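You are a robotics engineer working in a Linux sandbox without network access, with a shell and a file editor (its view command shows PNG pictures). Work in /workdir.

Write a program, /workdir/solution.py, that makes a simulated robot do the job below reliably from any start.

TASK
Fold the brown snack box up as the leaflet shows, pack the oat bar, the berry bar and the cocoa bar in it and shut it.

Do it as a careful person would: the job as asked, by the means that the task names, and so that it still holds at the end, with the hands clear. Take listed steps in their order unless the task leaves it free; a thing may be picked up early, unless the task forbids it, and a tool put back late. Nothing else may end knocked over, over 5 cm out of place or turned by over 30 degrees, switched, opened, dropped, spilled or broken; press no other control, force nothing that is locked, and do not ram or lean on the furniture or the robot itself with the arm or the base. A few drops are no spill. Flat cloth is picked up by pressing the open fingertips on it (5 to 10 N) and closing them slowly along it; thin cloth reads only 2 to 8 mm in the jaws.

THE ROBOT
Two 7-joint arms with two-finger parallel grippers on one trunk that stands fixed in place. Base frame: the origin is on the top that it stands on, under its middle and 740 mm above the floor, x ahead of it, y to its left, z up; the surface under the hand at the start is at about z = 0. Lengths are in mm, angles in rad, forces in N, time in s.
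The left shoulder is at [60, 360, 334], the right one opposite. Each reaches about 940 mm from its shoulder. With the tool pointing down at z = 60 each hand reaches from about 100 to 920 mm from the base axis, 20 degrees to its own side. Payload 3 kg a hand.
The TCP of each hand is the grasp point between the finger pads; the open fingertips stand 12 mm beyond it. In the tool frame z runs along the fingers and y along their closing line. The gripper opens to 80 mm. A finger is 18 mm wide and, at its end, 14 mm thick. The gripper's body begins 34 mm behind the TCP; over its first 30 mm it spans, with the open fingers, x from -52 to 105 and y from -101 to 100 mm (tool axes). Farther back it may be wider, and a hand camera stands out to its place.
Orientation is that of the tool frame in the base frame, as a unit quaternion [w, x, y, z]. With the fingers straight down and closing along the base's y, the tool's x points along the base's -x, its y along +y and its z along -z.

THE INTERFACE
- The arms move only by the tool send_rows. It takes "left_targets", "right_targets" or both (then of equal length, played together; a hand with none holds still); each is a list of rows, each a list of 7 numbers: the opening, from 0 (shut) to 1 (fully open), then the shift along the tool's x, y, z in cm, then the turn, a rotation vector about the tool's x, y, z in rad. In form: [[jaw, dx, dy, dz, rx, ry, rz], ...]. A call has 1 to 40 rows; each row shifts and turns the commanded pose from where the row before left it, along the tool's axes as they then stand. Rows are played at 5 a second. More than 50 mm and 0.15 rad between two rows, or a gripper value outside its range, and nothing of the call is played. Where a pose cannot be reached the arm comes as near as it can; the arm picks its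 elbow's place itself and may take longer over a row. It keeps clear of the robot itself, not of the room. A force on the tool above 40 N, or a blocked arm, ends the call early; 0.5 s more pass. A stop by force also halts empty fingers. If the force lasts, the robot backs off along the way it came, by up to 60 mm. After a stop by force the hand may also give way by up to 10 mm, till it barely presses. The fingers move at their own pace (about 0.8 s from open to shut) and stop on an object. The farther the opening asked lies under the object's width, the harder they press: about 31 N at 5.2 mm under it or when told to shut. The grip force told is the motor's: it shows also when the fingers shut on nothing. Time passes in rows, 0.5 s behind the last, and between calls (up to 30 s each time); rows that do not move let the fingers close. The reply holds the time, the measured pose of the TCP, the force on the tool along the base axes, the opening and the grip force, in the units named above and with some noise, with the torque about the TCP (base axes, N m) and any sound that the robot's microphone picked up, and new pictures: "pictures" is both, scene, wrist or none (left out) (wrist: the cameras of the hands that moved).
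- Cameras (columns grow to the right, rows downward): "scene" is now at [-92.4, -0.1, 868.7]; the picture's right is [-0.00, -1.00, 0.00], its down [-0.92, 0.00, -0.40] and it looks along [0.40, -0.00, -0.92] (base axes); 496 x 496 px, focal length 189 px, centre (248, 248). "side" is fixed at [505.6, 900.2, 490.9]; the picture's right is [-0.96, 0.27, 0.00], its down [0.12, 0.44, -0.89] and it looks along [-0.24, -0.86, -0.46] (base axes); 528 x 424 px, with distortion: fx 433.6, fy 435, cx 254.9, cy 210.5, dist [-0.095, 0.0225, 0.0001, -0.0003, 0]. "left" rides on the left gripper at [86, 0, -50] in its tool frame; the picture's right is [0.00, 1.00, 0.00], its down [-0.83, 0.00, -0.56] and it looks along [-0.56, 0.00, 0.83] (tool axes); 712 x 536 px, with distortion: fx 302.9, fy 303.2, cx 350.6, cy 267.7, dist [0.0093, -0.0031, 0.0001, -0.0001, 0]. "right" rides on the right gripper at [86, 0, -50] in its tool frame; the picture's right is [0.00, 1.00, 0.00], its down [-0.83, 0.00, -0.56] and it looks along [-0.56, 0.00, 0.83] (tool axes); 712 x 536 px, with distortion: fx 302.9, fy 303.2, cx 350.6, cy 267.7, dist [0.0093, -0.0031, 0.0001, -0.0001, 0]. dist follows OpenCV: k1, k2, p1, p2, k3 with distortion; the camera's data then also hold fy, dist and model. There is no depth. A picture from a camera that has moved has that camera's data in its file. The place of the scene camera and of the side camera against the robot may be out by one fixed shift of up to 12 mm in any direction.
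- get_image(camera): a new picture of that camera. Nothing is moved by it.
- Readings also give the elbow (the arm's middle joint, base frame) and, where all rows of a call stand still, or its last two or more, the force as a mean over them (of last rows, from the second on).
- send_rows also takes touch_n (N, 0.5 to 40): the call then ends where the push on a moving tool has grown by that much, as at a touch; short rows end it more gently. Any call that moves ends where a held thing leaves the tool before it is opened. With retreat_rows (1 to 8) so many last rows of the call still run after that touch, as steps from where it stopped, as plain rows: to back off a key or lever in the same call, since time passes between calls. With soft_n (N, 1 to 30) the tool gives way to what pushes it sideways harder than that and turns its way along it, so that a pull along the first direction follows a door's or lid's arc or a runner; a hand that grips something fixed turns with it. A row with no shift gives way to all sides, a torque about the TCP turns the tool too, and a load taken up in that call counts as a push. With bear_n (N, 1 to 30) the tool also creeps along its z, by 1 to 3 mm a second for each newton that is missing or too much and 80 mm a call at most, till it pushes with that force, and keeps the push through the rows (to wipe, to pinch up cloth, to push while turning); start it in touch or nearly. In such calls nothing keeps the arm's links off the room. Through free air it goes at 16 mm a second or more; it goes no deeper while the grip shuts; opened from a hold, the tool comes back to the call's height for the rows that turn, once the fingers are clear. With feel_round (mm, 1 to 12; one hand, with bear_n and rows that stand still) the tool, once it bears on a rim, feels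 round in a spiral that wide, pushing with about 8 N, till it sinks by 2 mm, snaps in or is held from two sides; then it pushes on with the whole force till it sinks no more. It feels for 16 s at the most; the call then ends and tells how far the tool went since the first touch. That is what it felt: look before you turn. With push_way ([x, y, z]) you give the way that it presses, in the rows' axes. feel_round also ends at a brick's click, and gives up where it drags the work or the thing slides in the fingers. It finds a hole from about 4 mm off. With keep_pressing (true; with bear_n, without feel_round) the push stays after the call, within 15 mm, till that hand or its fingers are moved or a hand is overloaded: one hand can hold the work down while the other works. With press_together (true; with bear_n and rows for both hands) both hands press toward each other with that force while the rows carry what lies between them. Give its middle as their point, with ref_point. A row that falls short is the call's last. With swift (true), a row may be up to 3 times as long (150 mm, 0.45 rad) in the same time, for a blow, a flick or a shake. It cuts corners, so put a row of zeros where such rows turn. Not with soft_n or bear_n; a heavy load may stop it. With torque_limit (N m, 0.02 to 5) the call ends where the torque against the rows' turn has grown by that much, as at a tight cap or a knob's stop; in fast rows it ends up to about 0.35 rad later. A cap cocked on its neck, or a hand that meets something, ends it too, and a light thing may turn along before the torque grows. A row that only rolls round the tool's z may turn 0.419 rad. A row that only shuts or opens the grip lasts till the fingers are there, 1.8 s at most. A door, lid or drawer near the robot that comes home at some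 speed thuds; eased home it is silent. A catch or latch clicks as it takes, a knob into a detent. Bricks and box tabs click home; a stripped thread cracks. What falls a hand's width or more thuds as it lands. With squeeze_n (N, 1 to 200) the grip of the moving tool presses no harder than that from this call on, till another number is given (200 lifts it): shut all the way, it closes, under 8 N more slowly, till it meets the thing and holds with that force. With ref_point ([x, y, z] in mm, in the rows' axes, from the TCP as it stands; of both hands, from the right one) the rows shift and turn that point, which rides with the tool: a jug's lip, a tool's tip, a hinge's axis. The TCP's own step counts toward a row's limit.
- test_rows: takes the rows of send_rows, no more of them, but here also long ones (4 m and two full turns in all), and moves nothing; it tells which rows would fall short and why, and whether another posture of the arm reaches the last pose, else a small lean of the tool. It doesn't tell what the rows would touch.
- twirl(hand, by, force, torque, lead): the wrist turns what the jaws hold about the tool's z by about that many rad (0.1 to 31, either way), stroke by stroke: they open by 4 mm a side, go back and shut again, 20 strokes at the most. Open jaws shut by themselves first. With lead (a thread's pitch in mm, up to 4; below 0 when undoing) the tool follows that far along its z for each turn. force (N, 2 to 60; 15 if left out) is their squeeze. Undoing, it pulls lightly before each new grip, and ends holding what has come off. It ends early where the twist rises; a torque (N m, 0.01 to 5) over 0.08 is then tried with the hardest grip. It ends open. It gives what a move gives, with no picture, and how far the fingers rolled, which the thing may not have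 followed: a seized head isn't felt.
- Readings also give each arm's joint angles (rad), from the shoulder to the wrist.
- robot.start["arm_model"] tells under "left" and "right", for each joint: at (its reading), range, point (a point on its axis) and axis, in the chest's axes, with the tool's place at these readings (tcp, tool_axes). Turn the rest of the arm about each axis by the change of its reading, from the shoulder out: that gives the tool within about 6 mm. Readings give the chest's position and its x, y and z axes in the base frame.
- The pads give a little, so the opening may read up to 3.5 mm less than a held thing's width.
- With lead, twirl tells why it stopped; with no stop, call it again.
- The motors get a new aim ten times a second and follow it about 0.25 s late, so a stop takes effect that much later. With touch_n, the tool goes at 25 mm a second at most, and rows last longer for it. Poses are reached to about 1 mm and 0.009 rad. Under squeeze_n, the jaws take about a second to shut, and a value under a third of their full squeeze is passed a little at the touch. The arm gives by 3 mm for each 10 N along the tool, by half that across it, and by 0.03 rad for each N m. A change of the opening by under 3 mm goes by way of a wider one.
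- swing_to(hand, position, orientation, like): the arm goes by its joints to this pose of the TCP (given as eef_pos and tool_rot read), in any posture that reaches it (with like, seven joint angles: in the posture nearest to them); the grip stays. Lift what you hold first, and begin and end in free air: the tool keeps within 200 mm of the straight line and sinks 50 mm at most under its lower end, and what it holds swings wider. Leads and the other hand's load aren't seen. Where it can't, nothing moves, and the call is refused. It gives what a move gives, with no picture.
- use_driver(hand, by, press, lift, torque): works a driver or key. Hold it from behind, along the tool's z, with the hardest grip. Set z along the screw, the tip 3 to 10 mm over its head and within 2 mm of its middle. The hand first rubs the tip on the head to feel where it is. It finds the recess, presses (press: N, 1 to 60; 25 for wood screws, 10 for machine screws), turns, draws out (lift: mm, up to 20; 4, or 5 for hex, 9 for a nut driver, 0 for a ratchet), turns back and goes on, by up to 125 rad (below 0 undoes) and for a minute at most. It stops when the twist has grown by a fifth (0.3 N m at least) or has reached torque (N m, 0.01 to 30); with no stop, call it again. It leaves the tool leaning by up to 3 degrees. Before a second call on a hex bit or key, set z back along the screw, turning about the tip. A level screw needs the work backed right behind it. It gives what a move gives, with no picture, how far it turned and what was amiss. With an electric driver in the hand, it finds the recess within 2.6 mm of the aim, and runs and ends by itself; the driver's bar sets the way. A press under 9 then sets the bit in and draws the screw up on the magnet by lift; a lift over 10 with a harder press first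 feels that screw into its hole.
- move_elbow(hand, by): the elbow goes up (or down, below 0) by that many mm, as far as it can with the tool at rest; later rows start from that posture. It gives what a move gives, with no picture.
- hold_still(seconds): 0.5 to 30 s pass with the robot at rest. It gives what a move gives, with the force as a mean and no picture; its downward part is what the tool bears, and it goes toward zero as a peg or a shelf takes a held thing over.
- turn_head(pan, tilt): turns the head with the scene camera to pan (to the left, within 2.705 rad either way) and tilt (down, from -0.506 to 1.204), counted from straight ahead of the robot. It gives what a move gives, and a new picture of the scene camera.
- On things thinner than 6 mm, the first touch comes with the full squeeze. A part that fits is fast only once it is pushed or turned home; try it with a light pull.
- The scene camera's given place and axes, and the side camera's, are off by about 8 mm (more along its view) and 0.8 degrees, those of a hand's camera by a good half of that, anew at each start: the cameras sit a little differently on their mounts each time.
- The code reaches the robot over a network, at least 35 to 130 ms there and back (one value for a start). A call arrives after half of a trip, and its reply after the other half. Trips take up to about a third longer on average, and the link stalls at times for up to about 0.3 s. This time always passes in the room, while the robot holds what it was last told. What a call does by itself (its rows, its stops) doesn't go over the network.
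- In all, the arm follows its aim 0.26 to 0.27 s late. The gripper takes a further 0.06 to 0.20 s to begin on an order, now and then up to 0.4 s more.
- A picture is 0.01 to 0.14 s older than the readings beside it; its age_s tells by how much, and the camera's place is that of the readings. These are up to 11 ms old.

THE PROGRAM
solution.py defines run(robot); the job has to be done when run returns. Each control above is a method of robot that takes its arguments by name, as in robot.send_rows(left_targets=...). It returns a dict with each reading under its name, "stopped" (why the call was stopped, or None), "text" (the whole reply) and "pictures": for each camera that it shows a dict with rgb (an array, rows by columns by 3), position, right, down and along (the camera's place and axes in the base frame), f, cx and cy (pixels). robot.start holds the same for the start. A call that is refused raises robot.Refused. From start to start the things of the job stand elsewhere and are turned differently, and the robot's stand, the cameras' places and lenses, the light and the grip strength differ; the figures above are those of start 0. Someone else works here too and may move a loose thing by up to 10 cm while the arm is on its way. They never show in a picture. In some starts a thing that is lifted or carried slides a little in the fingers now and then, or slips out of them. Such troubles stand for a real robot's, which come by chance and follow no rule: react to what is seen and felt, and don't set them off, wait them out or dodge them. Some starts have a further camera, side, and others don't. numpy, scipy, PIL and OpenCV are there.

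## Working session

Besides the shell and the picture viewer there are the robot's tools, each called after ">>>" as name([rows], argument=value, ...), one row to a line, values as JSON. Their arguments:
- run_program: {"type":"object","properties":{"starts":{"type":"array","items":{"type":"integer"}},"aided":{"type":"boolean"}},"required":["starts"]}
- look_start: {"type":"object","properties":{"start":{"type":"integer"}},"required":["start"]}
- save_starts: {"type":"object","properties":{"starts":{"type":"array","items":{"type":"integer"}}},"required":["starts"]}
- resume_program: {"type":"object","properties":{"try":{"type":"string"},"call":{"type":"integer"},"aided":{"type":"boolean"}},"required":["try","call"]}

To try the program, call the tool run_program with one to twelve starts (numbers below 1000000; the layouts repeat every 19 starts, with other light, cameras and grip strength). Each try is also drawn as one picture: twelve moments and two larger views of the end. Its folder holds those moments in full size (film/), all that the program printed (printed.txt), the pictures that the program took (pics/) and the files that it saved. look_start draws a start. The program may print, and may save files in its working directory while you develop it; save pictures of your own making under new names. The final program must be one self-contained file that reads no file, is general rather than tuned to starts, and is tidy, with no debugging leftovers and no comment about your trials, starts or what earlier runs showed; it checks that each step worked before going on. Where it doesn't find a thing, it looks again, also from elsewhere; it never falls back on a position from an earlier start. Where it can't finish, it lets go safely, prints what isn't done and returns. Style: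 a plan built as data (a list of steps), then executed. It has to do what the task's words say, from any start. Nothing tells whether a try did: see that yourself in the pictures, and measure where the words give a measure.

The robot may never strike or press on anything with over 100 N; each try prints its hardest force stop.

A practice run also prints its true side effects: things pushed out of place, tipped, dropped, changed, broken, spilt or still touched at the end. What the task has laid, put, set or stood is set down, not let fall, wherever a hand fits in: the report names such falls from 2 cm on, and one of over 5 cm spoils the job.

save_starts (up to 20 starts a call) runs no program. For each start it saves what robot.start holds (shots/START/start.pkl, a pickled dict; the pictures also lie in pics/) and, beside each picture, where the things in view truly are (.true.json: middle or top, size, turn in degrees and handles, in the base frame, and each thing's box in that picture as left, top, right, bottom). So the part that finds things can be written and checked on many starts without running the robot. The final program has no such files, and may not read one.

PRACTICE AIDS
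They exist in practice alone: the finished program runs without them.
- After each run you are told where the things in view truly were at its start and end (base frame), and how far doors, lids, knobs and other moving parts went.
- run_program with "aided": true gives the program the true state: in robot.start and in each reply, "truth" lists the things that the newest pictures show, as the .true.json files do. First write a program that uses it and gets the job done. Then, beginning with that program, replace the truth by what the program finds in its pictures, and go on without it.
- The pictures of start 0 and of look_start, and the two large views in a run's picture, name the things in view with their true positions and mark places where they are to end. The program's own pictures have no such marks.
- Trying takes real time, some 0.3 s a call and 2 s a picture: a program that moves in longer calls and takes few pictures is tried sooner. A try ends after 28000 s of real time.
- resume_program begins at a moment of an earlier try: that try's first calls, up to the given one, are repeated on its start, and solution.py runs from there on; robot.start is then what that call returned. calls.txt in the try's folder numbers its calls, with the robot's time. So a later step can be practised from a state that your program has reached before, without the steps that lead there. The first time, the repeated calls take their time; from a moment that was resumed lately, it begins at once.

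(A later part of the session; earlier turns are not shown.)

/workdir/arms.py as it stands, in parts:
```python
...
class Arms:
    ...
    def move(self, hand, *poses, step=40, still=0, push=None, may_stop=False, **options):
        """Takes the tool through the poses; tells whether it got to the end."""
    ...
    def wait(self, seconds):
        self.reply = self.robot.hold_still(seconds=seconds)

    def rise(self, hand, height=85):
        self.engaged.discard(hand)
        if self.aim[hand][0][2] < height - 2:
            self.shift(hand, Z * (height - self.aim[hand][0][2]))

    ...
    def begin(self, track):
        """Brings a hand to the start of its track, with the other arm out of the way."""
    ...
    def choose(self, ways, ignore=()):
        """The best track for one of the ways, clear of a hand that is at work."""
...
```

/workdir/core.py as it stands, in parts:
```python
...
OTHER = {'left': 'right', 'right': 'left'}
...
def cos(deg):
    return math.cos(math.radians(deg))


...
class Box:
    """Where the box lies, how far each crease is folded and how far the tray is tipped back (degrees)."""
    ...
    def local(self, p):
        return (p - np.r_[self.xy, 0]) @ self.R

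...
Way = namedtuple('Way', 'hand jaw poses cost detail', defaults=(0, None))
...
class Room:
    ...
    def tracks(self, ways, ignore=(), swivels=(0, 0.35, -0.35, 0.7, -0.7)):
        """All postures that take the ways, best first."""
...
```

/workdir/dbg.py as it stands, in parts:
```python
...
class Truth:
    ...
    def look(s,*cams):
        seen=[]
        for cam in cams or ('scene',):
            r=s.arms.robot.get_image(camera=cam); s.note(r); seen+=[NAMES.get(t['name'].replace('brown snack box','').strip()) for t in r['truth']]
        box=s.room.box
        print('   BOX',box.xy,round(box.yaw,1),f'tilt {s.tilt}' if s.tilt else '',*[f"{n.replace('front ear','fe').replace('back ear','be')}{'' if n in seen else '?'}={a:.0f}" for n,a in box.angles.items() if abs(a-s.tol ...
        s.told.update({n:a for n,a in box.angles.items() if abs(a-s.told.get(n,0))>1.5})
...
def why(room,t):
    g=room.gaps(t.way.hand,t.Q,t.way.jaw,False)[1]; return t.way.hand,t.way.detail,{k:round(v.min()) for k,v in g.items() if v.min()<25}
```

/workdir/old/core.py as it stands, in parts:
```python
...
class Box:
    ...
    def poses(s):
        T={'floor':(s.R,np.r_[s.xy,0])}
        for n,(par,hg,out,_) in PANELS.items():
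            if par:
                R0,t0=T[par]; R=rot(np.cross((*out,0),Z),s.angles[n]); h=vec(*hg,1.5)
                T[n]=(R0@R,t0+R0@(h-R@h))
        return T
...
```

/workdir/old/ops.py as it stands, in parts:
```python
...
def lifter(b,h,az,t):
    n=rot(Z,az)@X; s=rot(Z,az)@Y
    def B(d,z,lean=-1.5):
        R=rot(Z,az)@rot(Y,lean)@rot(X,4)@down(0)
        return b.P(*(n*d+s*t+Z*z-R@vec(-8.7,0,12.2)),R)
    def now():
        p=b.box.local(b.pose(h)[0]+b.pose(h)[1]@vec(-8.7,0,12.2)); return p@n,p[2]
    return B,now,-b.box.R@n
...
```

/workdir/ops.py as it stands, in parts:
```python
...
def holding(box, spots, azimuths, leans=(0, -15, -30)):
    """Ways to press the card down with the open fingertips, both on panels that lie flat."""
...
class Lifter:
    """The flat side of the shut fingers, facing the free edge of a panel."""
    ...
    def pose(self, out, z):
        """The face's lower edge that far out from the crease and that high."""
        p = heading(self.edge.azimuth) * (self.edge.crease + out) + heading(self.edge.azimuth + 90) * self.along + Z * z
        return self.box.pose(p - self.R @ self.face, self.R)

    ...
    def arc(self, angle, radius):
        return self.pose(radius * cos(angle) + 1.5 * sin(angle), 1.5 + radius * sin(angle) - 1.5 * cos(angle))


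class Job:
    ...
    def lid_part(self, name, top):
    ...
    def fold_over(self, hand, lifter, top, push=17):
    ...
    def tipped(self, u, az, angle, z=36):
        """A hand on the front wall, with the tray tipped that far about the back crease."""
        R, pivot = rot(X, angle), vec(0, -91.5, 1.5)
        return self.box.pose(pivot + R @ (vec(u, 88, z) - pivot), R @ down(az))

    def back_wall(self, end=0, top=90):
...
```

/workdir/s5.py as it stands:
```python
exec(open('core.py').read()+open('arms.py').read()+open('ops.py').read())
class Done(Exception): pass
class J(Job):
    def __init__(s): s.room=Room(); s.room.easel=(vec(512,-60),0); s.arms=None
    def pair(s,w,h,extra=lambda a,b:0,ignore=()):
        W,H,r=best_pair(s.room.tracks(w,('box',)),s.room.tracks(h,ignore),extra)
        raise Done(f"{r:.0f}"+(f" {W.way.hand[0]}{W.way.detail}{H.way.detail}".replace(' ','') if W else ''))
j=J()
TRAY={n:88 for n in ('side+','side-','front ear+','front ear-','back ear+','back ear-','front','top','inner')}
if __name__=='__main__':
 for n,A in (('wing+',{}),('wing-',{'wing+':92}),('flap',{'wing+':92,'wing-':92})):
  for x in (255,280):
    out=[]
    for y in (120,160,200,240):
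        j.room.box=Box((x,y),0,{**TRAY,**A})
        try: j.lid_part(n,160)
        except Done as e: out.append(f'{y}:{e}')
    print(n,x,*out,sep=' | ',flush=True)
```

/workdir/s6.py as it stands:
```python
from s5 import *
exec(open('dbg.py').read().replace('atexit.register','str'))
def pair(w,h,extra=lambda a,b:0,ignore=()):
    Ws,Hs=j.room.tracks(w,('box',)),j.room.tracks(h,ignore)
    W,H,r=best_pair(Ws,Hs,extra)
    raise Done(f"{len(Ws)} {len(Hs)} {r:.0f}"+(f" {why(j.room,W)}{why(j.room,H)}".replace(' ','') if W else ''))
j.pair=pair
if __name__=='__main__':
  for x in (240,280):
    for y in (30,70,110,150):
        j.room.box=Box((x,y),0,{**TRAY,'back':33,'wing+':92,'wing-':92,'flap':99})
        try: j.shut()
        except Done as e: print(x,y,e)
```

```bash
cd /workdir; cat ops.py
```

```text
# ---------------------------------------------------------------- the job

Edge = namedtuple('Edge', 'azimuth crease length')
EDGES = {'side+': Edge(0, 86.3, 49), 'side-': Edge(180, 86.3, 49), 'front': Edge(90, 91.5, 101), 'back': Edge(-90, 91.5, 261.5),
         'flap': Edge(-90, 312, 41), 'wing+': Edge(0, 82, 41), 'wing-': Edge(180, 82, 41)}


def holding(box, spots, azimuths, leans=(0, -15, -30)):
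    """Ways to press the card down with the open fingertips, both on panels that lie flat."""
    flat = {name: abs(R[2, 2]) > 0.995 for name, (R, _) in box.placements().items()}

    def on_card(u, v):
        return any(flat[name] and cv2.pointPolygonTest(np.float32(PANELS[name][3]), (u, v), False) >= 0 for name in PANELS)

    ways = []
    for u, v in spots:
        for az in azimuths:
            tips = [vec(u, v, 0) + a * heading(az) + b * heading(az + 90) for a in (-15, 15) for b in (-62, 62)]
            if all(on_card(*tip[:2]) for tip in tips):
                ways += [Way(hand, 1.0, [box.pose(vec(u, v, z) - R[:, 2] * TIP, R) for z in (70, CARD)], abs(lean) / 10, (u, v, az, lean))
                         for lean in leans for R in [down(az, lean)] for hand in OTHER]
    return ways


FINGERTIP = vec(8.7, 14.3, 0)


def chain(front, top, inner, along):
    """A point on the inner wall's outside, as distance from the front crease and height."""
    total = front + top + inner
    return (47 * heading(front) + 7.1 * heading(front + top) + along * heading(total) + 1.5 * heading(total - 90) + 1.5 * Y)[:2]


class Lifter:
    """The flat side of the shut fingers, facing the free edge of a panel."""

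    def __init__(self, box, edge, along, flipped):
        self.box, self.edge, self.along, self.flipped = box, edge, along, flipped
        self.R = rot(Z, edge.azimuth) @ rot(Y, -1.5) @ rot(X, 4) @ down(180 * flipped)
        self.face = vec(8.7 if flipped else -8.7, 0, TIP)
        self.inward = -box.R @ heading(edge.azimuth)

    def pose(self, out, z):
        """The face's lower edge that far out from the crease and that high."""
        p = heading(self.edge.azimuth) * (self.edge.crease + out) + heading(self.edge.azimuth + 90) * self.along + Z * z
        return self.box.pose(p - self.R @ self.face, self.R)

    def place(self, p, R):
        p = self.box.local(p + R @ self.face)
        return p @ heading(self.edge.azimuth) - self.edge.crease, p[2]

    def arc(self, angle, radius):
        return self.pose(radius * cos(angle) + 1.5 * sin(angle), 1.5 + radius * sin(angle) - 1.5 * cos(angle))


class Job:
    def __init__(self, robot):
        self.room = Room()
        self.room.easel = (vec(512, -201), 0)
        self.arms = Arms(Loud(robot), self.room)
        self.eyes = Truth(self.arms)

    @property
    def box(self):
        return self.room.box

    def pair(self, workers, holders, extra=lambda worker, holder: 0, ignore=()):
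        worker, holder, room = best_pair(self.room.tracks(workers, ('box',)), self.room.tracks(holders, ignore), extra)
        if worker: print('  pair', round(room), why(self.room, worker), why(self.room, holder))
        if room < LEAST_ROOM:
            raise Trouble('no room for both hands')
        self.arms.begin(worker); self.arms.engaged.add(worker.way.hand)
        self.hold(holder); self.arms.engaged.discard(worker.way.hand)
        return worker.way.hand, worker.way.detail

    def hold(self, track, force=25):
        hand = self.arms.begin(track)
        p, R = track.way.poses[-1]
        self.arms.move(hand, (p + 4 * Z, R))
        self.arms.move(hand, still=6, bear_n=7, push=-Z)
        self.arms.shift(hand, -3 * Z)
        self.arms.move(hand, still=4, bear_n=force, push=-Z, keep_pressing=True)
        self.arms.engaged.add(hand)

    def lifting(self, name, alongs, end):
        edge = EDGES[name]
        lifters = [Lifter(self.box, edge, along, flipped) for along in alongs for flipped in (0, 1)]
        return [Way(hand, 0.0, [L.pose(edge.length + 6, 70), L.pose(edge.length + 6, 1), L.pose(*end)],
                    abs(L.along - np.mean(alongs)) / 20 + 3 * L.flipped, (L.along, L.flipped)) for L in lifters for hand in OTHER]

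    def catch(self, hand, lifter, push):
        """Rubs the panel's edge up off the table; the first pass only loosens the crease."""
        arms, length, flat, loose = self.arms, lifter.edge.length, None, False
        for attempt in range(6):
            arms.move(hand, lifter.pose(length + 6, 12), lifter.pose(length + 4, 5))
            arms.move(hand, still=7, bear_n=3)
            arms.move(hand, still=8, bear_n=push, push=lifter.inward)
            met, z = lifter.place(*arms.pose(hand)); flat = flat or met
            print(' edge', round(met, 1), round(z, 1), arms.force(hand) @ self.box.R, end='')
            above, rise = (length / 8, np.linspace(0, 0.55 * length, 8)) if loose else (0, np.linspace(0, 12 + length / 4, 7))
            outs = np.sqrt(length ** 2 - (rise + above) ** 2)
            p, R = arms.aim[hand]
            arms.move(hand, *[(p + lifter.inward * (outs[0] - out) + Z * z, R) for out, z in zip(outs[1:], rise[1:])],
                      bear_n=push, push=lifter.inward)
            out, z = lifter.place(*arms.pose(hand))
            print(' up', vec(out, z), arms.force(hand) @ self.box.R)
            held = -arms.force(hand) @ lifter.inward > 2
            if held and loose:
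                return flat
            loose = loose or held
            arms.move(hand, lifter.pose(length + 8, z + 4)); self.eyes.look(hand)
        raise Trouble('the edge slips off the finger')

    def side_wall(self, name, top=155):
        s, arms, edge = (1 if name[-1] == '+' else -1), self.arms, EDGES[name]
        spots = [(-s * d, v) for d in (30, 60) for v in (-60, -30, 0, 30, 60)]
        hand, detail = self.pair(self.lifting(name, (-65, -35, 0, 35, 65), (-30, 30)),
                                   holding(self.box, spots, (0, 25, -25, 180, 155, 205)),
                                   lambda w, h: max(0, abs(w.detail[0] * s - h.detail[1]) - 25) / 3)
        self.eyes.look(hand)
        lifter = Lifter(self.box, edge, *detail)
        self.fold_over(hand, lifter, top)
        arms.rise(OTHER[hand])

    def lid_part(self, name, top):
        arms, edge = self.arms, EDGES[name]
        if name == 'flap':
            ways, spots, azimuths = self.lifting(name, (-30, 0, 30), (-25, 12)), [(u, v) for u in (-15, 0, 15) for v in (-170, -200)], (90, -90)
        else:
            s = 1 if name[-1] == '+' else -1
            ways, azimuths = self.lifting(name, [s * v for v in (-270, -240, -210)], (-25, 12)), (0, 25, -25, 180, 155, 205)
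            spots = [(-s * d, v) for d in (30, 55) for v in (-245, -225, -200, -175)]
        hand, detail = self.pair(ways, holding(self.box, spots, azimuths), ignore=())
        self.eyes.look(hand)
        self.fold_over(hand, Lifter(self.box, edge, *detail), top)
        arms.rise(OTHER[hand])

    def fold_over(self, hand, lifter, top, push=17):
        arms, L = self.arms, lifter.edge.length
        met = self.catch(hand, lifter, push)
        lifter.edge = lifter.edge._replace(crease=lifter.edge.crease + met + 2 - L)
        path = [lifter.pose(L * cos(a), L * sin(a) - 10) for a in (58, 65, 75)]
        path += [lifter.arc(a, L - 8) for a in (90, 102, 114, 126, 136)] + [lifter.arc(a, (L - 8) * cos(136) / cos(a)) for a in ((136 + top) / 2, top)]
        arms.move(hand, *path[:4], step=8)
        arms.move(hand, *path[4:], step=8); st(self, 'over'); self.eyes.look(hand); arms.wait(10)
        arms.move(hand, *path[::-1], step=10)
        arms.move(hand, lifter.pose(L * cos(50) + 5, L - 8), lifter.pose(L * cos(50) + 5, L + 30)); self.eyes.look(hand)

    def drag(self, goal):
        arms = self.arms
        for _ in range(6):
            by = np.r_[goal - self.box.xy, 0] * 1.08
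            if norm(by) < 8:
                return
            ways = [Way(hand, 0.0, [(p + 65 * Z, R), (p, R), (p + by, R)], norm(vec(u, v)) / 15, (u, v, az))
                    for u in (-60, 0, 60) for v in (-60, 0, 60) for az in range(0, 360, 45) for hand in OTHER
                    for p, R in [self.box.pose((u, v, 17), down(az, -10, 8))]]
            track = arms.choose(ways); print('  drag', why(self.room, track))
            hand = arms.begin(track)
            p, R = track.way.poses[1]
            arms.move(hand, (p + 5 * Z, R))
            arms.move(hand, still=10, bear_n=9, push=-Z)
            arms.shift(hand, by, step=4, bear_n=9, push=-Z, may_stop=True)
            arms.rise(hand); self.eyes.look(hand, 'scene')

    def carry(self, goal, walls, z=34):
        arms, box = self.arms, self.box
        count = int(max(abs(goal.yaw - box.yaw) / 4, norm(goal.xy - box.xy) / 12)) + 1
        stops = [Box(box.xy + (goal.xy - box.xy) * k / count, box.yaw + (goal.yaw - box.yaw) * k / count) for k in range(count + 1)]
        for b in stops[1:]: b.xy[0] -= max(0, box.moved(b.xy, b.yaw).outline()[:, 0].max() - 410)
        sparse = [stops[round(k)] for k in np.linspace(0, count, 5)]
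        grips = [(s * 89, v, az) for s in walls for v in (-50, 0, 50) for az in (90, -90)]
        ways = [Way(hand, 0.5, [box.pose((u, v, 85), down(az))] + [b.pose((u, v, z), down(az)) for b in sparse], abs(v) / 20 + max(0, *(-np.sign(BASE[hand][1]) * b.at(u, v, 0)[1] - 100 for b in sparse)) / 4, (u, v, az))
                for u, v, az in grips for hand in OTHER]
        ways = [w for w in ways if min(norm((p - BASE[w.hand])[:2]) for p, _ in w.poses) > 260]
        track = arms.choose(ways, ('box',)); print('  carry', why(self.room, track))
        hand = arms.begin(track); u, v, az = track.way.detail
        arms.move(hand, track.way.poses[1])
        arms.grip(hand, 0.0)
        arms.move(hand, *[b.pose((u, v, z), down(az)) for b in stops[1:]], may_stop=True)
        arms.grip(hand, 0.5); self.room.box = box.moved(goal.xy, goal.yaw)
        arms.rise(hand); self.eyes.look(hand, 'scene')

    def ear_ways(self, name, top):
        su, sv = (1 if name[-1] == '+' else -1), (1 if name.startswith('front') else -1)

        start = self.box.angles[name] - 20

        def peg(angle, az, z=10):
            R = rot(Y, 6 * su * cos(max(angle, 0))) @ down(az)
            along, normal = -su * sin(angle) * X + sv * cos(angle) * Y, -su * cos(angle) * X - sv * sin(angle) * Y
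            reach = np.abs(normal @ R) @ vec(8.7, 14.3, 0) + 1.5
            radius = np.interp(angle, (30, 90, 160), (62 + 3 * sv, 42, 32))
            tip = vec(su * 86.3, sv * 88, z + np.interp(angle, (45, 90), (0, 5))) + along * radius - normal * reach
            return self.box.pose(tip - R[:, 2] * TIP, R)

        ways = [Way(hand, 0.0, [peg(start, az, 70), peg(start, az), peg(50, az), peg(top, az)], abs(wrap(az, 180)) / 3, (az,))
                for az in (0, 15, -15, 180, 165, 195) for hand in OTHER]
        spots = [(u, v) for u in (-50, -20, 0, 20, 50) for v in (-210, -170, -115, -50, 0, 50, 115, 145, 170) if 130 < norm(vec(u - su * 88, v - sv * 88)) < 280]
        return (ways, holding(self.box, spots, range(0, 360, 45), (0, -20)),
                lambda w, h: max(0, norm(vec(h.detail[0] - su * 88, h.detail[1] - sv * 88)) - 180) / 10), peg

    def ear(self, name, top=140, wait=10):
        arms = self.arms
        options, peg = self.ear_ways(name, top)
        hand, detail = self.pair(*options)
        path = [peg(a, *detail) for a in np.linspace(self.box.angles[name] - 20, top, 14)]
        arms.move(hand, *path[:6], step=25); st(self, 'part'); self.eyes.look(hand); arms.move(hand, *path[6:], step=25); st(self, 'over'); self.eyes.look(hand); arms.wait(wait)
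        arms.move(hand, *path[:6:-2]); arms.rise(hand); arms.rise(OTHER[hand]); self.eyes.look(hand)

    def fork(self, u, az, inner, outer, z):
        """Jaws along v, their pads that far outside the front crease."""
        return (*self.box.pose((u, 91.5 + (inner + outer) / 2, z + TIP), down(az)), (outer - inner) / 80)

    def fork_ways(self):
        return [Way(hand, 0.5, [self.fork(u, az, out, out + 40, z)[:2] for out, z in ((65, 110), (65, 72), (-25, 50), (-30, 20))], abs(u) / 10, (u, az))
                for u in (-48, -25, 0, 25, 48) for az in (0, 180) for hand in OTHER]

    def front_wall(self):
        arms = self.arms
        hand, detail = self.pair(self.lifting('front', (-12, 0, 12), (-42, 50)),
                                 holding(self.box, [(u, -58) for u in (-20, 0, 20)], (-90,), (0,)), ignore=('box',))
        self.eyes.look(hand)
        lifter = Lifter(self.box, EDGES['front'], *detail); L = 101
        self.catch(hand, lifter, 12); self.eyes.look(hand)
        arms.move(hand, *[lifter.pose(L * cos(a), L * sin(a) - 14) for a in (55, 68, 80, 88)], step=10); st(self); self.eyes.look(hand)
        over = [lifter.pose(*chain(80, t, t / 5, 35)) for t in (30, 42, 54, 66, 78)]
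        arms.move(hand, *over[:3], step=8); st(self); self.eyes.look(hand)
        arms.move(hand, *over[3:], step=8); st(self); self.eyes.look(hand); arms.wait(2)
        arms.move(hand, *over[3:0:-1], lifter.pose(10, 85), lifter.pose(35, 85), lifter.pose(45, 115), step=15); self.eyes.look(hand)
        arms.rise(OTHER[hand])

    def roll_over(self):
        arms = self.arms
        hand, (u, az) = self.pair(self.fork_ways(), holding(self.box, [(u, v) for u in (-20, 0, 20) for v in (-118, -170)], (90, -90), (0, -20)),
                                  lambda w, h: abs(h.detail[1] + 118) / 8)
        self.eyes.look(hand)
        def go(*points, **kw):
            arms.move(hand, *[self.fork(u, az, *p) for p in points], step=8, **kw); st(self); self.eyes.look(hand)
        def behind(*angles):
            out, z = chain(*angles, 36); return out + 14.3, out + 54.3, z
        f, t, i = (self.box.angles[n] for n in ('front', 'top', 'inner'))
        first = behind(f, t, i)
        arms.move(hand, self.fork(u, az, first[0] + 12, first[1] + 12, first[2]))
        go(first, behind((f + 83) / 2, t + 3, i + 1), behind(83, t + 12, i + 4))
        go(behind(84, 72, 13), behind(85, 80, 15))
        go((-23, 9, 44), (-23, 5, 38))
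        go((-25, 2, 28), (-26, 2, 20))
        go((-17, 2, 20))
        arms.move(hand, self.fork(u, az, -3.5, -3.5, 20), still=3); st(self); self.eyes.look(hand)
        arms.grip(hand, 0.4); arms.rise(hand); arms.grip(hand, 0.0)
        arms.move(hand, self.box.pose((u, 88, 70), down(az))); arms.move(hand, still=10, bear_n=20); self.eyes.look(hand)
        arms.rise(hand); arms.rise(OTHER[hand])

    def tipped(self, u, az, angle, z=36):
        """A hand on the front wall, with the tray tipped that far about the back crease."""
        R, pivot = rot(X, angle), vec(0, -91.5, 1.5)
        return self.box.pose(pivot + R @ (vec(u, 88, z) - pivot), R @ down(az))

    def back_wall(self, end=0, top=90):
        arms = self.arms
        ways = [Way(hand, 0.5, [self.tipped(u, az, 0, 85)] + [self.tipped(u, az, a) for a in (0, 30, 60, 90)], abs(u) / 10, (u, az))
                for u in (-30, 0, 30) for az in (0, 180) for hand in OTHER]
        track = arms.choose(ways, ('box',)); print('  tip', why(self.room, track))
        hand = arms.begin(track); u, az = track.way.detail
        arms.move(hand, track.way.poses[1]); arms.grip(hand, 0.0); st(self)
        for part in ((0, 45), (45, top)):
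            arms.move(hand, *[self.tipped(u, az, a) for a in np.linspace(*part, 9)[1:]]); st(self); self.eyes.look(hand, 'scene')
        arms.wait(10)
        arms.move(hand, *[self.tipped(u, az, a) for a in np.linspace(top, end, 15)[1:]])
        arms.grip(hand, 0.5); arms.move(hand, self.tipped(u, az, end, 85)); self.eyes.look(hand, 'scene')

    def shut(self):
        arms, box = self.arms, self.box
        def pusher(back, lid, u, roll, flipped, off=0, up=0):
            R = rot(Y, roll) @ rot(X, 15) @ down(-90 + 180 * flipped); a = back + lid
            normal, along = rot(X, -a) @ -Z, rot(X, -a) @ -Y
            hinge = vec(u, -91.5, 1.5) + rot(X, -back) @ (-47 * Y)
            if a < 75:
                tip = hinge + 174.5 * along + 1.5 * normal + rot(X, 15) @ vec(0, -8.7 - off, up - 20)
            else:
                tip = hinge + 153 * along + normal * (1.5 + np.abs(normal @ R) @ FINGERTIP)
            return box.pose(tip - R[:, 2] * TIP, R)
        b0 = box.angles['back']
        path = [(b0, 0), (b0 + 12, 3), (b0 + 24, 7), (68, 12), (77, 20), (84, 35), (88, 50), (92, 62), (94, 72), (94, 79), (94, 85)]
        workers = [Way('right', 0.0, [pusher(b0, 0, *d, 12, 60), pusher(b0, 0, *d, 12)] + [pusher(*p, *d) for p in path[2::2]], abs(d[0]) / 10 + d[1] / 5, d)
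                   for d in [(u, roll, f) for u in (-25, 0, 25) for roll in (0, 10, 20) for f in (0, 1)]]
        holders = [Way('left', 0.0, [box.pose(vec(u, 93, z + 14.3 * sin(roll)) - R[:, 2] * TIP, R) for z in (90, 50.5)], abs(u) / 10 + roll / 5, (u, lean, roll, f))
                   for u in (-25, 0, 25) for f in (0, 1) for lean in (15, 25) for roll in (0, 10, 20) for R in [rot(Y, roll) @ rot(X, -lean) @ down(90 + 180 * f)]]
        hand, d = self.pair(workers, holders, ignore=('box',))
        arms.move(hand, pusher(b0, 0, *d, 12))
        for k in (0, 3, 5, 7, 9):
            arms.move(hand, *[pusher(*p, *d) for p in path[k:k + 2 + (k == 0)]], step=12); st(self); self.eyes.look(hand, 'left')
        arms.move(hand, still=10, bear_n=10, push=-Z); st(self); self.eyes.look(hand)
        arms.rise('left', 120)
        arms.rise(hand, 150); self.eyes.look(hand); arms.wait(5); self.eyes.look(hand, 'scene')
```

View /workdir/start0/pics/000_scene.png

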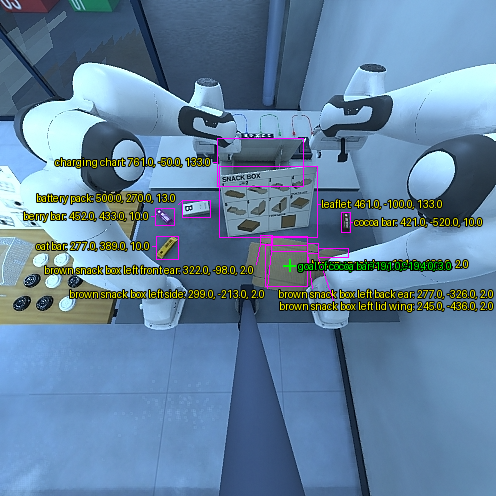

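```bash
cd /workdir; ls runs/073_start8 runs/073_start8/film runs/074_start8; cat mk.sh; cat dev.py; cat mont.py; tail -20 solution.py; cat runs/074_start8/printed.txt | tail -30
```

```text
runs/073_start8:
calls.txt
film
film.png
pics
printed.txt
solution.py

runs/073_start8/film:
00_764s.png
01_764s.png
02_804s.png
03_804s.png
04_804s.png
05_804s.png
06_825s.png
07_825s.png
08_825s.png
09_825s.png
10_825s.png
11_825s.png

runs/074_start8:
calls.txt
film
film.png
pics
printed.txt
solution.py
cat core.py arms.py dbg.py ops.py > solution.py; cat >> solution.py
import numpy as np, json, cv2, pickle, glob, os
from PIL import Image
def loadpic(path):
    c=json.load(open(path+'.json')); c={k:(np.array(v) if isinstance(v,list) else v) for k,v in c.items()}
    c['rgb']=np.array(Image.open(path+'.png').convert('RGB')); return c
def project(c,P):
    P=np.asarray(P,float); d=P-c['position']
    z=d@c['along']; x=(d@c['right'])/z; y=(d@c['down'])/z
    if 'dist' in c:
        k1,k2,p1,p2,k3=c['dist']; r2=x*x+y*y; k=1+k1*r2+k2*r2*r2+k3*r2**3
        x,y=x*k+2*p1*x*y+p2*(r2+2*x*x), y*k+p1*(r2+2*y*y)+2*p2*x*y
    return np.stack([c['f']*x+c['cx'],c.get('fy',c['f'])*y+c['cy']],-1),z
def ortho(c,o,yaw,xr,yr,z,res):
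    xs=np.arange(xr[0],xr[1],res); ys=np.arange(yr[0],yr[1],res)
    X,Y=np.meshgrid(xs,ys,indexing='ij')
    cs,sn=np.cos(yaw),np.sin(yaw)
    P=np.stack([o[0]+cs*X-sn*Y,o[1]+sn*X+cs*Y,np.full_like(X,z)],-1)
    uv,d=project(c,P); uv[d<1]=-10
    return cv2.remap(c['rgb'],uv[...,0].astype('f4'),uv[...,1].astype('f4'),cv2.INTER_CUBIC)
import sys
from PIL import Image, ImageDraw
import glob
def mont(files,out='pics/m.png',cols=3,rot=True,scale=1.0):
    ims=[]
    for f in files:
        im=Image.open(f).convert('RGB')
        if rot and ('left' in f or 'right' in f): im=im.rotate(180)
        if scale!=1: im=im.resize((int(im.width*scale),int(im.height*scale)),Image.LANCZOS)
        ImageDraw.Draw(im).text((3,3),f.split('/')[-1],fill=(255,255,0)); ims.append(im)
    w=max(i.width for i in ims); h=max(i.height for i in ims)
    W=Image.new('RGB',(w*min(cols,len(ims)),h*((len(ims)+cols-1)//cols)))
    for i,m in enumerate(ims): W.paste(m,((i%cols)*w,(i//cols)*h))
    W.save(out)
if __name__=='__main__':
    a=sys.argv[1:]; kw={}
    while a[0].startswith('-'):
        k=a.pop(0)
        if k=='-c': kw['cols']=int(a.pop(0))
        if k=='-s': kw['scale']=float(a.pop(0))
        if k=='-o': kw['out']=a.pop(0)
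        if k=='-n': kw['rot']=False
    mont(a,**kw)
        holders = [Way('left', 0.0, [box.pose(vec(u, 93, z + 14.3 * sin(roll)) - R[:, 2] * TIP, R) for z in (90, 50.5)], abs(u) / 10 + roll / 5, (u, lean, roll, f))
                   for u in (-25, 0, 25) for f in (0, 1) for lean in (15, 25) for roll in (0, 10, 20) for R in [rot(Y, roll) @ rot(X, -lean) @ down(90 + 180 * f)]]
        hand, d = self.pair(workers, holders, ignore=('box',))
        arms.move(hand, pusher(b0, 0, *d, 12))
        for k in (0, 3, 5, 7, 9):
            arms.move(hand, *[pusher(*p, *d) for p in path[k:k + 2 + (k == 0)]], step=12); st(self); self.eyes.look(hand, 'left')
        arms.move(hand, still=10, bear_n=10, push=-Z); st(self); self.eyes.look(hand)
        arms.rise('left', 120)
        arms.rise(hand, 150); self.eyes.look(hand); arms.wait(5); self.eyes.look(hand, 'scene')
def run(robot):
    np.set_printoptions(precision=2)
    j=Job(robot); j.eyes.look('left','right'); a=j.arms
    a.shift('left',vec(0,60,30))
    a.shift('right',6*Z); j.eyes.look('left')
    for t in (2,5,20,30,30,30,30):
        a.wait(t); print(t,a.force('right'))
    j.eyes.look('left')
    for k in range(4):
        a.shift('right',vec(0,-6,25)); a.wait(2); print(a.force('right')); j.eyes.look('left')
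    a.shift('right',vec(0,-160,80)); a.wait(5); print(a.force('right'),a.force('left')); j.eyes.look('left','scene')
   BOX [286.   50.8] 5.0  side+=90 side-=89 fe+=90 front=89 top=84 inner=95 back=91 lid=92 flap=99 wing+=95 wing-=90
   BOX [286.44  50.21] 4.9 
2 [ 0.6 -0.5  0.7]
5 [-0.6 -0.4  0.2]
20 [-0.6 -0.3 -0.2]
30 [0.6 0.5 0.1]
30 [0.9 0.4 0.5]
30 [-0.4 -0.6  0.5]
30 [ 0.2 -0.6  0.5]
   BOX [286.44  50.21] 4.9 
[-0.6  0.1 -0.3]
   BOX [285.9   49.95] 4.8  lid=85
[ 0.1 -0.3  0.6]
   BOX [285.9   49.95] 4.8  lid=76
[0.3 0.2 0. ]
   BOX [285.99  50.21] 5.0  be+=89 lid=69
[ 0.  -0.3  0.1]
   BOX [285.99  50.21] 5.0  lid=63
[-0.5  0.2  0.5] [0.4 0.5 0.4]
   BOX [286.   50.1] 4.9  be+=87 back=53 lid=58
real 189 {'get_image': [10, 12.6], 'send_rows': [7, 11.0], 'hold_still': [12, 152.0]}
```

View /workdir/runs/073_start8/film.png

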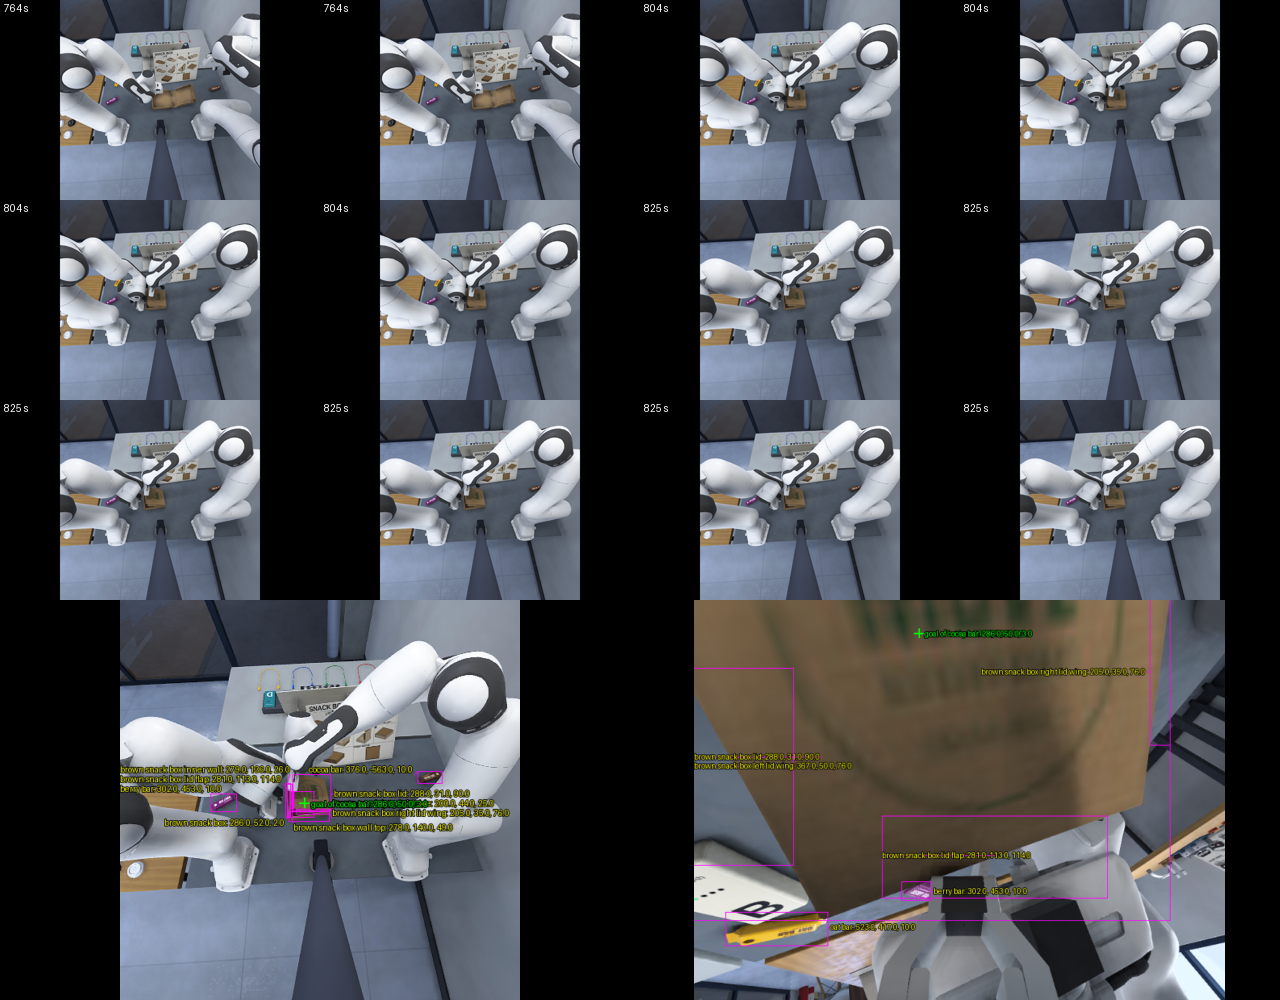

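```bash
cd /workdir; cat runs/073_start8/printed.txt | tail -40; ls runs/073_start8/pics; cat s7.py
```

```text
   BOX [282.  30.] 0.0 tilt 1 side+=90 side-=89 fe+=90 be+=90 front=90 top=84 inner=95 back=90 lid=64 flap=99 wing+=95 wing-=90
   BOX [282.2  32.4] 1.1 
 | l [-22.2 136.7  95.7] F [-0.3  0.  -0.1] w 0.1 | r [ 29.8  51.8 107.8] F [0.5 0.3 0.5] w 0.1
   BOX [283.8  37.4] 2.4  lid=73
 | l [-20.9 132.2  95.7] F [1.1 0.3 0.2] w 0.1 | r [30.3 55.3 93.3] F [ 0.5 -0.   1.5] w 0.1
   BOX [285.4  42.6] 3.5  lid=79
 | l [-20.3 127.5  95.7] F [-0.4  0.2  0.2] w 0.1 | r [29.7 56.8 81.1] F [ 0.4 -0.1  0.9] w 0.1
   BOX [286.   46.6] 4.4  lid=84
 | l [-19.4 123.8  95.7] F [ 0.3 -0.6 -0.2] w 0.1 | r [29.1 58.2 69.4] F [ 0.7 -0.4  0.4] w 0.1
   BOX [286.   50.6] 5.0  lid=89
 | l [-18.3 120.   95.7] F [-0.3  0.6 -0.8] w 0.1 | r [29.8 54.1 59.8] F [-3.5 -2.7 10.8] w 0.1
   BOX [286.   50.8] 5.0  lid=92
   BOX [286.2  52. ] 5.3  back=84 lid=67
   BOX [286.2  52. ] 5.3 
real 74 {'get_image': [14, 18.2], 'send_rows': [7, 10.8], 'hold_still': [1, 10.7]}
585_scene.json
585_scene.png
586_left.json
586_left.png
587_right.json
587_right.png
589_left.json
589_left.png
590_right.json
590_right.png
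592_left.json
592_left.png
594_left.json
594_left.png
596_left.json
596_left.png
598_left.json
598_left.png
600_left.json
600_left.png
602_left.json
602_left.png
604_left.json
604_left.png
605_right.json
605_right.png
606_scene.json
606_scene.png
from s6 import *
import sys
T={**TRAY,'floor':50,'back':50}
def ev(n,x,y,yaw,A):
    b=Box((0,0),yaw); xy=vec(x,y)-b.at(0,-225,0)[:2]
    j.room.box=Box(xy,yaw,{**T,**A}); P=j.room.box.outline()
    try: j.lid_part(n,160)
    except Done as e: return str(e).split(' ',2)[2].replace("'",'')+f' eas{easel_gap(P,0,*j.room.easel):.0f}'
if __name__=='__main__':
  for n,A,S in (('flap',{},[(x,y,0) for x in (250,280) for y in (-20,20)]),
              ('wing+',{'flap':65},[(232,y,0) for y in (-80,-40,0)]+[(210,y,-90) for y in (0,40)]),
              ('wing-',{'flap':65,'wing+':92},[(284,y,0) for y in (-80,-40,0)]+[(210,y,-90) for y in (0,-40)])):
    for s in S: print(n,s,ev(n,*s,A),flush=True)
```

```bash
cd /workdir; python3 - <<'E'
s=open('ops.py').read()
s=s.replace("""        path += [lifter.arc(a, L - 8) for a in (90, 102, 114, 126, 136)] + [lifter.arc(a, (L - 8) * cos(136) / cos(a)) for a in ((136 + top) / 2, top)]
""","""        path += [lifter.arc(a, (L - 8) * cos(min(a, 136)) / cos(a) if a > 136 else L - 8) for a in np.linspace(90, top, 2 + int(top - 90) // 12)]
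""")
s=s.replace("def fold_over(self, hand, lifter, top, push=17):","def fold_over(self, hand, lifter, top, push=17, wait=10):").replace("self.eyes.look(hand); arms.wait(10)\n        arms.move(hand, *path[::-1], step=10)","self.eyes.look(hand); arms.wait(wait)\n        arms.move(hand, *path[::-1], step=10)")
s=s.replace("self.fold_over(hand, Lifter(self.box, edge, *detail), top)\n","self.fold_over(hand, Lifter(self.box, edge, *detail), top, wait=2 if name == 'flap' else 10)\n")
s=s.replace("    def carry(self,","""    def slide(self, goal, spots):
        arms, box = self.arms, self.box
        ways = []
        for way in holding(box, spots, range(0, 360, 45), (0, -15)):
            p, R = way.poses[-1]
            ways.append(way._replace(poses=way.poses + [goal.pose(box.local(p), box.R.T @ R)]))
        track = arms.choose(ways); print('  slide', why(self.room, track))
        hand = arms.begin(track)
        p, R = track.way.poses[1]
        arms.move(hand, (p + 4 * Z, R))
        arms.move(hand, still=8, bear_n=9, push=-Z)
        end = track.way.poses[2]
        arms.move(hand, (np.r_[end[0][:2], arms.aim[hand][0][2]], end[1]), step=5, bear_n=9, push=-Z, may_stop=True)
        arms.rise(hand); self.eyes.look(hand, 'scene')

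    def carry(self,""")
open('ops.py','w').write(s)
E
sh mk.sh <<'E'
def run(robot):
    j=Job(robot); a=j.arms
    j.room.box=Box(angles={'side-':88,'front ear-':90,'front ear+':90,'back ear-':85})
    j.eyes.look('scene','left','right'); a.rise('right')
    j.carry(Box((280,100),0),(1,-1))
    j.back_wall(end=48)
    a.wait(3); j.eyes.look('scene')
    j.slide(Box((280,245),0),[(u,v) for u in (-15,15) for v in (-225,-250)])
    j.lid_part('flap',108)
E
```

```text
(no output)
```

>>> resume_program(try="runs/066_start8", call=328, aided=true)

```text
start 8: the program crashed; ended at 527 s after 15 calls; force stops 0; side effects: none; picture: runs/075_start8/film.png
truly, at the start (base frame, mm): brown snack box middle [180.0, -29.0, 2.0], turned -177.0 degrees; oat bar middle [523.0, 417.0, 10.0], turned -24.0 degrees; brown snack box inside top [180.0, -30.0, 3.0], turned -177.0 degrees; berry bar middle [302.0, 453.0, 10.0], turned 119.0 degrees; cocoa bar middle [376.0, -563.0, 10.0], turned -75.0 degrees; battery pack middle [500.0, 270.0, 13.0], turned -168.0 degrees; leaflet middle [415.0, -79.0, 133.0], turned -89.0 degrees; charging chart middle [761.0, -50.0, 133.0], turned 90.0 degrees; brown snack box left back ear middle [297.0, -137.0, 2.0], turned to 0.0 degrees (shut 90.0, open 0.0); brown snack box left lid wing middle [294.0, -251.0, 2.0], turned to 0.0 degrees (shut 90.0, open 0.0); brown snack box left side middle [290.0, -22.0, 2.0], turned to 0.0 degrees (shut 90.0, open 0.0); brown snack box left front ear middle [283.0, 95.0, 2.0], turned to -0.0 degrees (shut 90.0, open 0.0)
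truly, at the end (base frame, mm): brown snack box middle [278.0, 100.0, 2.0], turned 180.0 degrees; oat bar middle [523.0, 417.0, 10.0], turned -24.0 degrees; brown snack box inside top [278.0, 99.0, 3.0], turned 180.0 degrees; berry bar middle [302.0, 453.0, 10.0], turned 119.0 degrees; cocoa bar middle [376.0, -563.0, 10.0], turned -75.0 degrees; brown snack box right side middle [191.0, 100.0, 25.0], turned to 89.8 degrees (shut 90.0, open 0.0); brown snack box right front ear middle [220.0, 189.0, 25.0], turned to 89.6 degrees (shut 90.0, open 0.0); brown snack box right back ear middle [218.0, 10.0, 25.0], turned to 85.0 degrees (shut 90.0, open 0.0); brown snack box wall top middle [278.0, 189.0, 49.0], turned to 86.1 degrees (shut 90.0, open 0.0); brown snack box inner wall middle [278.0, 185.0, 26.0], turned to 93.1 degrees (shut 90.0, open 0.0); brown snack box front wall middle [278.0, 192.0, 25.0], turned to 89.4 degrees (shut 90.0, open 0.0); brown snack box back wall middle [278.0, -15.0, 2.0], turned to -0.1 degrees (shut 90.0, open 0.0); brown snack box left back ear middle [338.0, 10.0, 25.0], turned to 86.3 degrees (shut 90.0, open 0.0); brown snack box left side middle [365.0, 100.0, 25.0], turned to 89.0 degrees (shut 90.0, open 0.0); brown snack box right lid wing middle [178.0, -128.0, 2.0], turned to 0.1 degrees (shut 90.0, open 0.0); brown snack box lid middle [278.0, -125.0, 2.0], turned to 0.1 degrees (shut 90.0, open 0.0)
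truly, parts that move: brown snack box left back ear turns from 90 (shut) to 0 (open) degrees: 0 at the start, 0 to 86.3 on the way, 86.3 at the end; brown snack box left lid wing turns from 90 (shut) to 0 (open) degrees: 0 at the start, 0 to 0.1 on the way, 0.1 at the end; brown snack box left side turns from 90 (shut) to 0 (open) degrees: 0 at the start, 0 to 89.1 on the way, 89 at the end; brown snack box left front ear turns from 90 (shut) to 0 (open) degrees: -0 at the start, -0 to -0 on the way, -0 at the end; brown snack box back wall turns from 90 (shut) to 0 (open) degrees: -0.1 at the start, -0.2 to -0 on the way, -0.1 at the end; brown snack box wall top turns from 90 (shut) to 0 (open) degrees: 86.1 at the start, 86.1 to 86.1 on the way, 86.1 at the end; brown snack box right back ear turns from 90 (shut) to 0 (open) degrees: 85 at the start, 85 to 85 on the way, 85 at the end; brown snack box inner wall turns from 90 (shut) to 0 (open) degrees: 93 at the start, 93 to 93.1 on the way, 93.1 at the end
   BOX [289.8 -58. ] 0.0  side+=89 side-=89 fe+?=90 fe-?=90 be+=86 be-=85 front=89 top=86 inner=93
  carry ('right', (-89, 0, -90), {'joints': 22})
   swing off [-0.46, -0.0, 0.46, -0.0, 0.0, 0.01, -0.0]
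   BOX [277.8 100.3] 0.0 
Traceback (most recent call last):
  File "solution.py", line 921, in run
    j.back_wall(end=48)
    ~~~~~~~~~~~^^^^^^^^
  File "solution.py", line 883, in back_wall
    track = arms.choose(ways, ('box',)); print('  tip', why(self.room, track))
  File "solution.py", line 551, in choose
    raise Trouble('no room for a hand')
<run_path>.Trouble: no room for a hand
real 23 {'get_image': [5, 6.0], 'send_rows': [8, 12.5], 'swing_to': [2, 3.6]}
```

```bash
cd /workdir; cat s6.py; head -12 runs/071_start8/printed.txt; tail -3 runs/075_start8/calls.txt; cat > s8.py <<'E'
from s6 import *
for y in (-60,-20,20,60,100):
  for x in (240,280,310):
    j.room.box=Box((x,y),0,TRAY)
    ways = [Way(hand, 0.5, [j.tipped(u, az, 0, 85)] + [j.tipped(u, az, a) for a in (0, 30, 60, 90)], abs(u) / 10, (u, az))
                for u in (-30, 0, 30) for az in (0, 180) for hand in OTHER]
    T=j.room.tracks(ways,('box',))
    print(x,y,[ (round(t.room),why(j.room,t)) for t in T[:1]])
E
python3 s8.py
```

```text
from s5 import *
exec(open('dbg.py').read().replace('atexit.register','str'))
def pair(w,h,extra=lambda a,b:0,ignore=()):
    Ws,Hs=j.room.tracks(w,('box',)),j.room.tracks(h,ignore)
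    W,H,r=best_pair(Ws,Hs,extra)
    raise Done(f"{len(Ws)} {len(Hs)} {r:.0f}"+(f" {why(j.room,W)}{why(j.room,H)}".replace(' ','') if W else ''))
j.pair=pair
if __name__=='__main__':
  for x in (240,280):
    for y in (30,70,110,150):
        j.room.box=Box((x,y),0,{**TRAY,'back':33,'wing+':92,'wing-':92,'flap':99})
        try: j.shut()
        except Done as e: print(x,y,e)
   BOX [284.3 222.5] 2.3  side+=90 side-=89 fe+?=90 fe-?=90 be+=86 be-=85 top=86 inner=93 flap=99 wing+=95 wing-=90
  carry ('left', (89, 0, 90), {})
   swing off [0.13, -0.0, -0.13, -0.0, 0.01, 0.0, -0.01]
   BOX [282.6  99. ] 0.1  front=89
  tip ('left', (30, 0), {'joints': 6})
   swing off [0.08, 0.0, -0.09, 0.0, -0.03, -0.0, 0.02]
 | l [31.4 87.8 36.5] F [0.6 0.3 0.1] w 9.3 | r [  46.7 -476.8  359.6] F [-0.1  0.   0.2] w 0.0
 | l [ 29.9  10.  154. ] F [1.2 0.3 1.7] w 9.3 | r [  46.7 -476.8  359.7] F [0.4 0.4 0. ] w 0.0
   BOX [282.  67.] 0.0 tilt 42 back=35
 | l [  31.4 -124.5  182.2] F [ 0.5 -2.6  6.8] w 9.3 | r [  48.1 -444.7  359.7] F [ 0.4 -0.2 -0.5] w 0.0
   BOX [282. -26.] 0.0 tilt 88 be+=89 be-=89 back=88
   BOX [281.4 -27.8] 0.2  be+=86 be-=84 top=84 inner=95 back=33
341 527.0 s send_rows
342 527.0 s get_image
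343 527.1 s get_image
240 -60 []
280 -60 [(19, ('right', (30, 180), {'joints': 19}))]
310 -60 [(35, ('right', (30, 180), {}))]
240 -20 []
280 -20 [(22, ('right', (30, 180), {'joints': 22}))]
310 -20 [(38, ('right', (30, 180), {}))]
240 20 [(19, ('left', (30, 0), {'joints': 19}))]
280 20 [(35, ('left', (30, 0), {}))]
310 20 [(35, ('left', (0, 0), {}))]
240 60 [(1, ('left', (30, 0), {'joints': 1}))]
280 60 [(32, ('right', (30, 180), {}))]
310 60 [(33, ('left', (30, 180), {}))]
240 100 []
280 100 [(4, ('left', (30, 180), {'joints': 4}))]
310 100 [(57, ('right', (30, 180), {}))]
```

```bash
cd /workdir; sh mk.sh <<'E'
def run(robot):
    j=Job(robot); a=j.arms
    j.room.box=Box(angles={'side-':88,'front ear-':90,'front ear+':90,'back ear-':85})
    j.eyes.look('scene','left','right'); a.rise('right')
    j.carry(Box((288,25),0),(1,-1))
    j.back_wall(end=50)
    a.wait(3); j.eyes.look('scene')
    j.slide(Box((280,245),0),[(u,v) for u in (-15,15) for v in (-200,-225,-250)])
    j.lid_part('flap',108)
E
```

```text
(no output)
```

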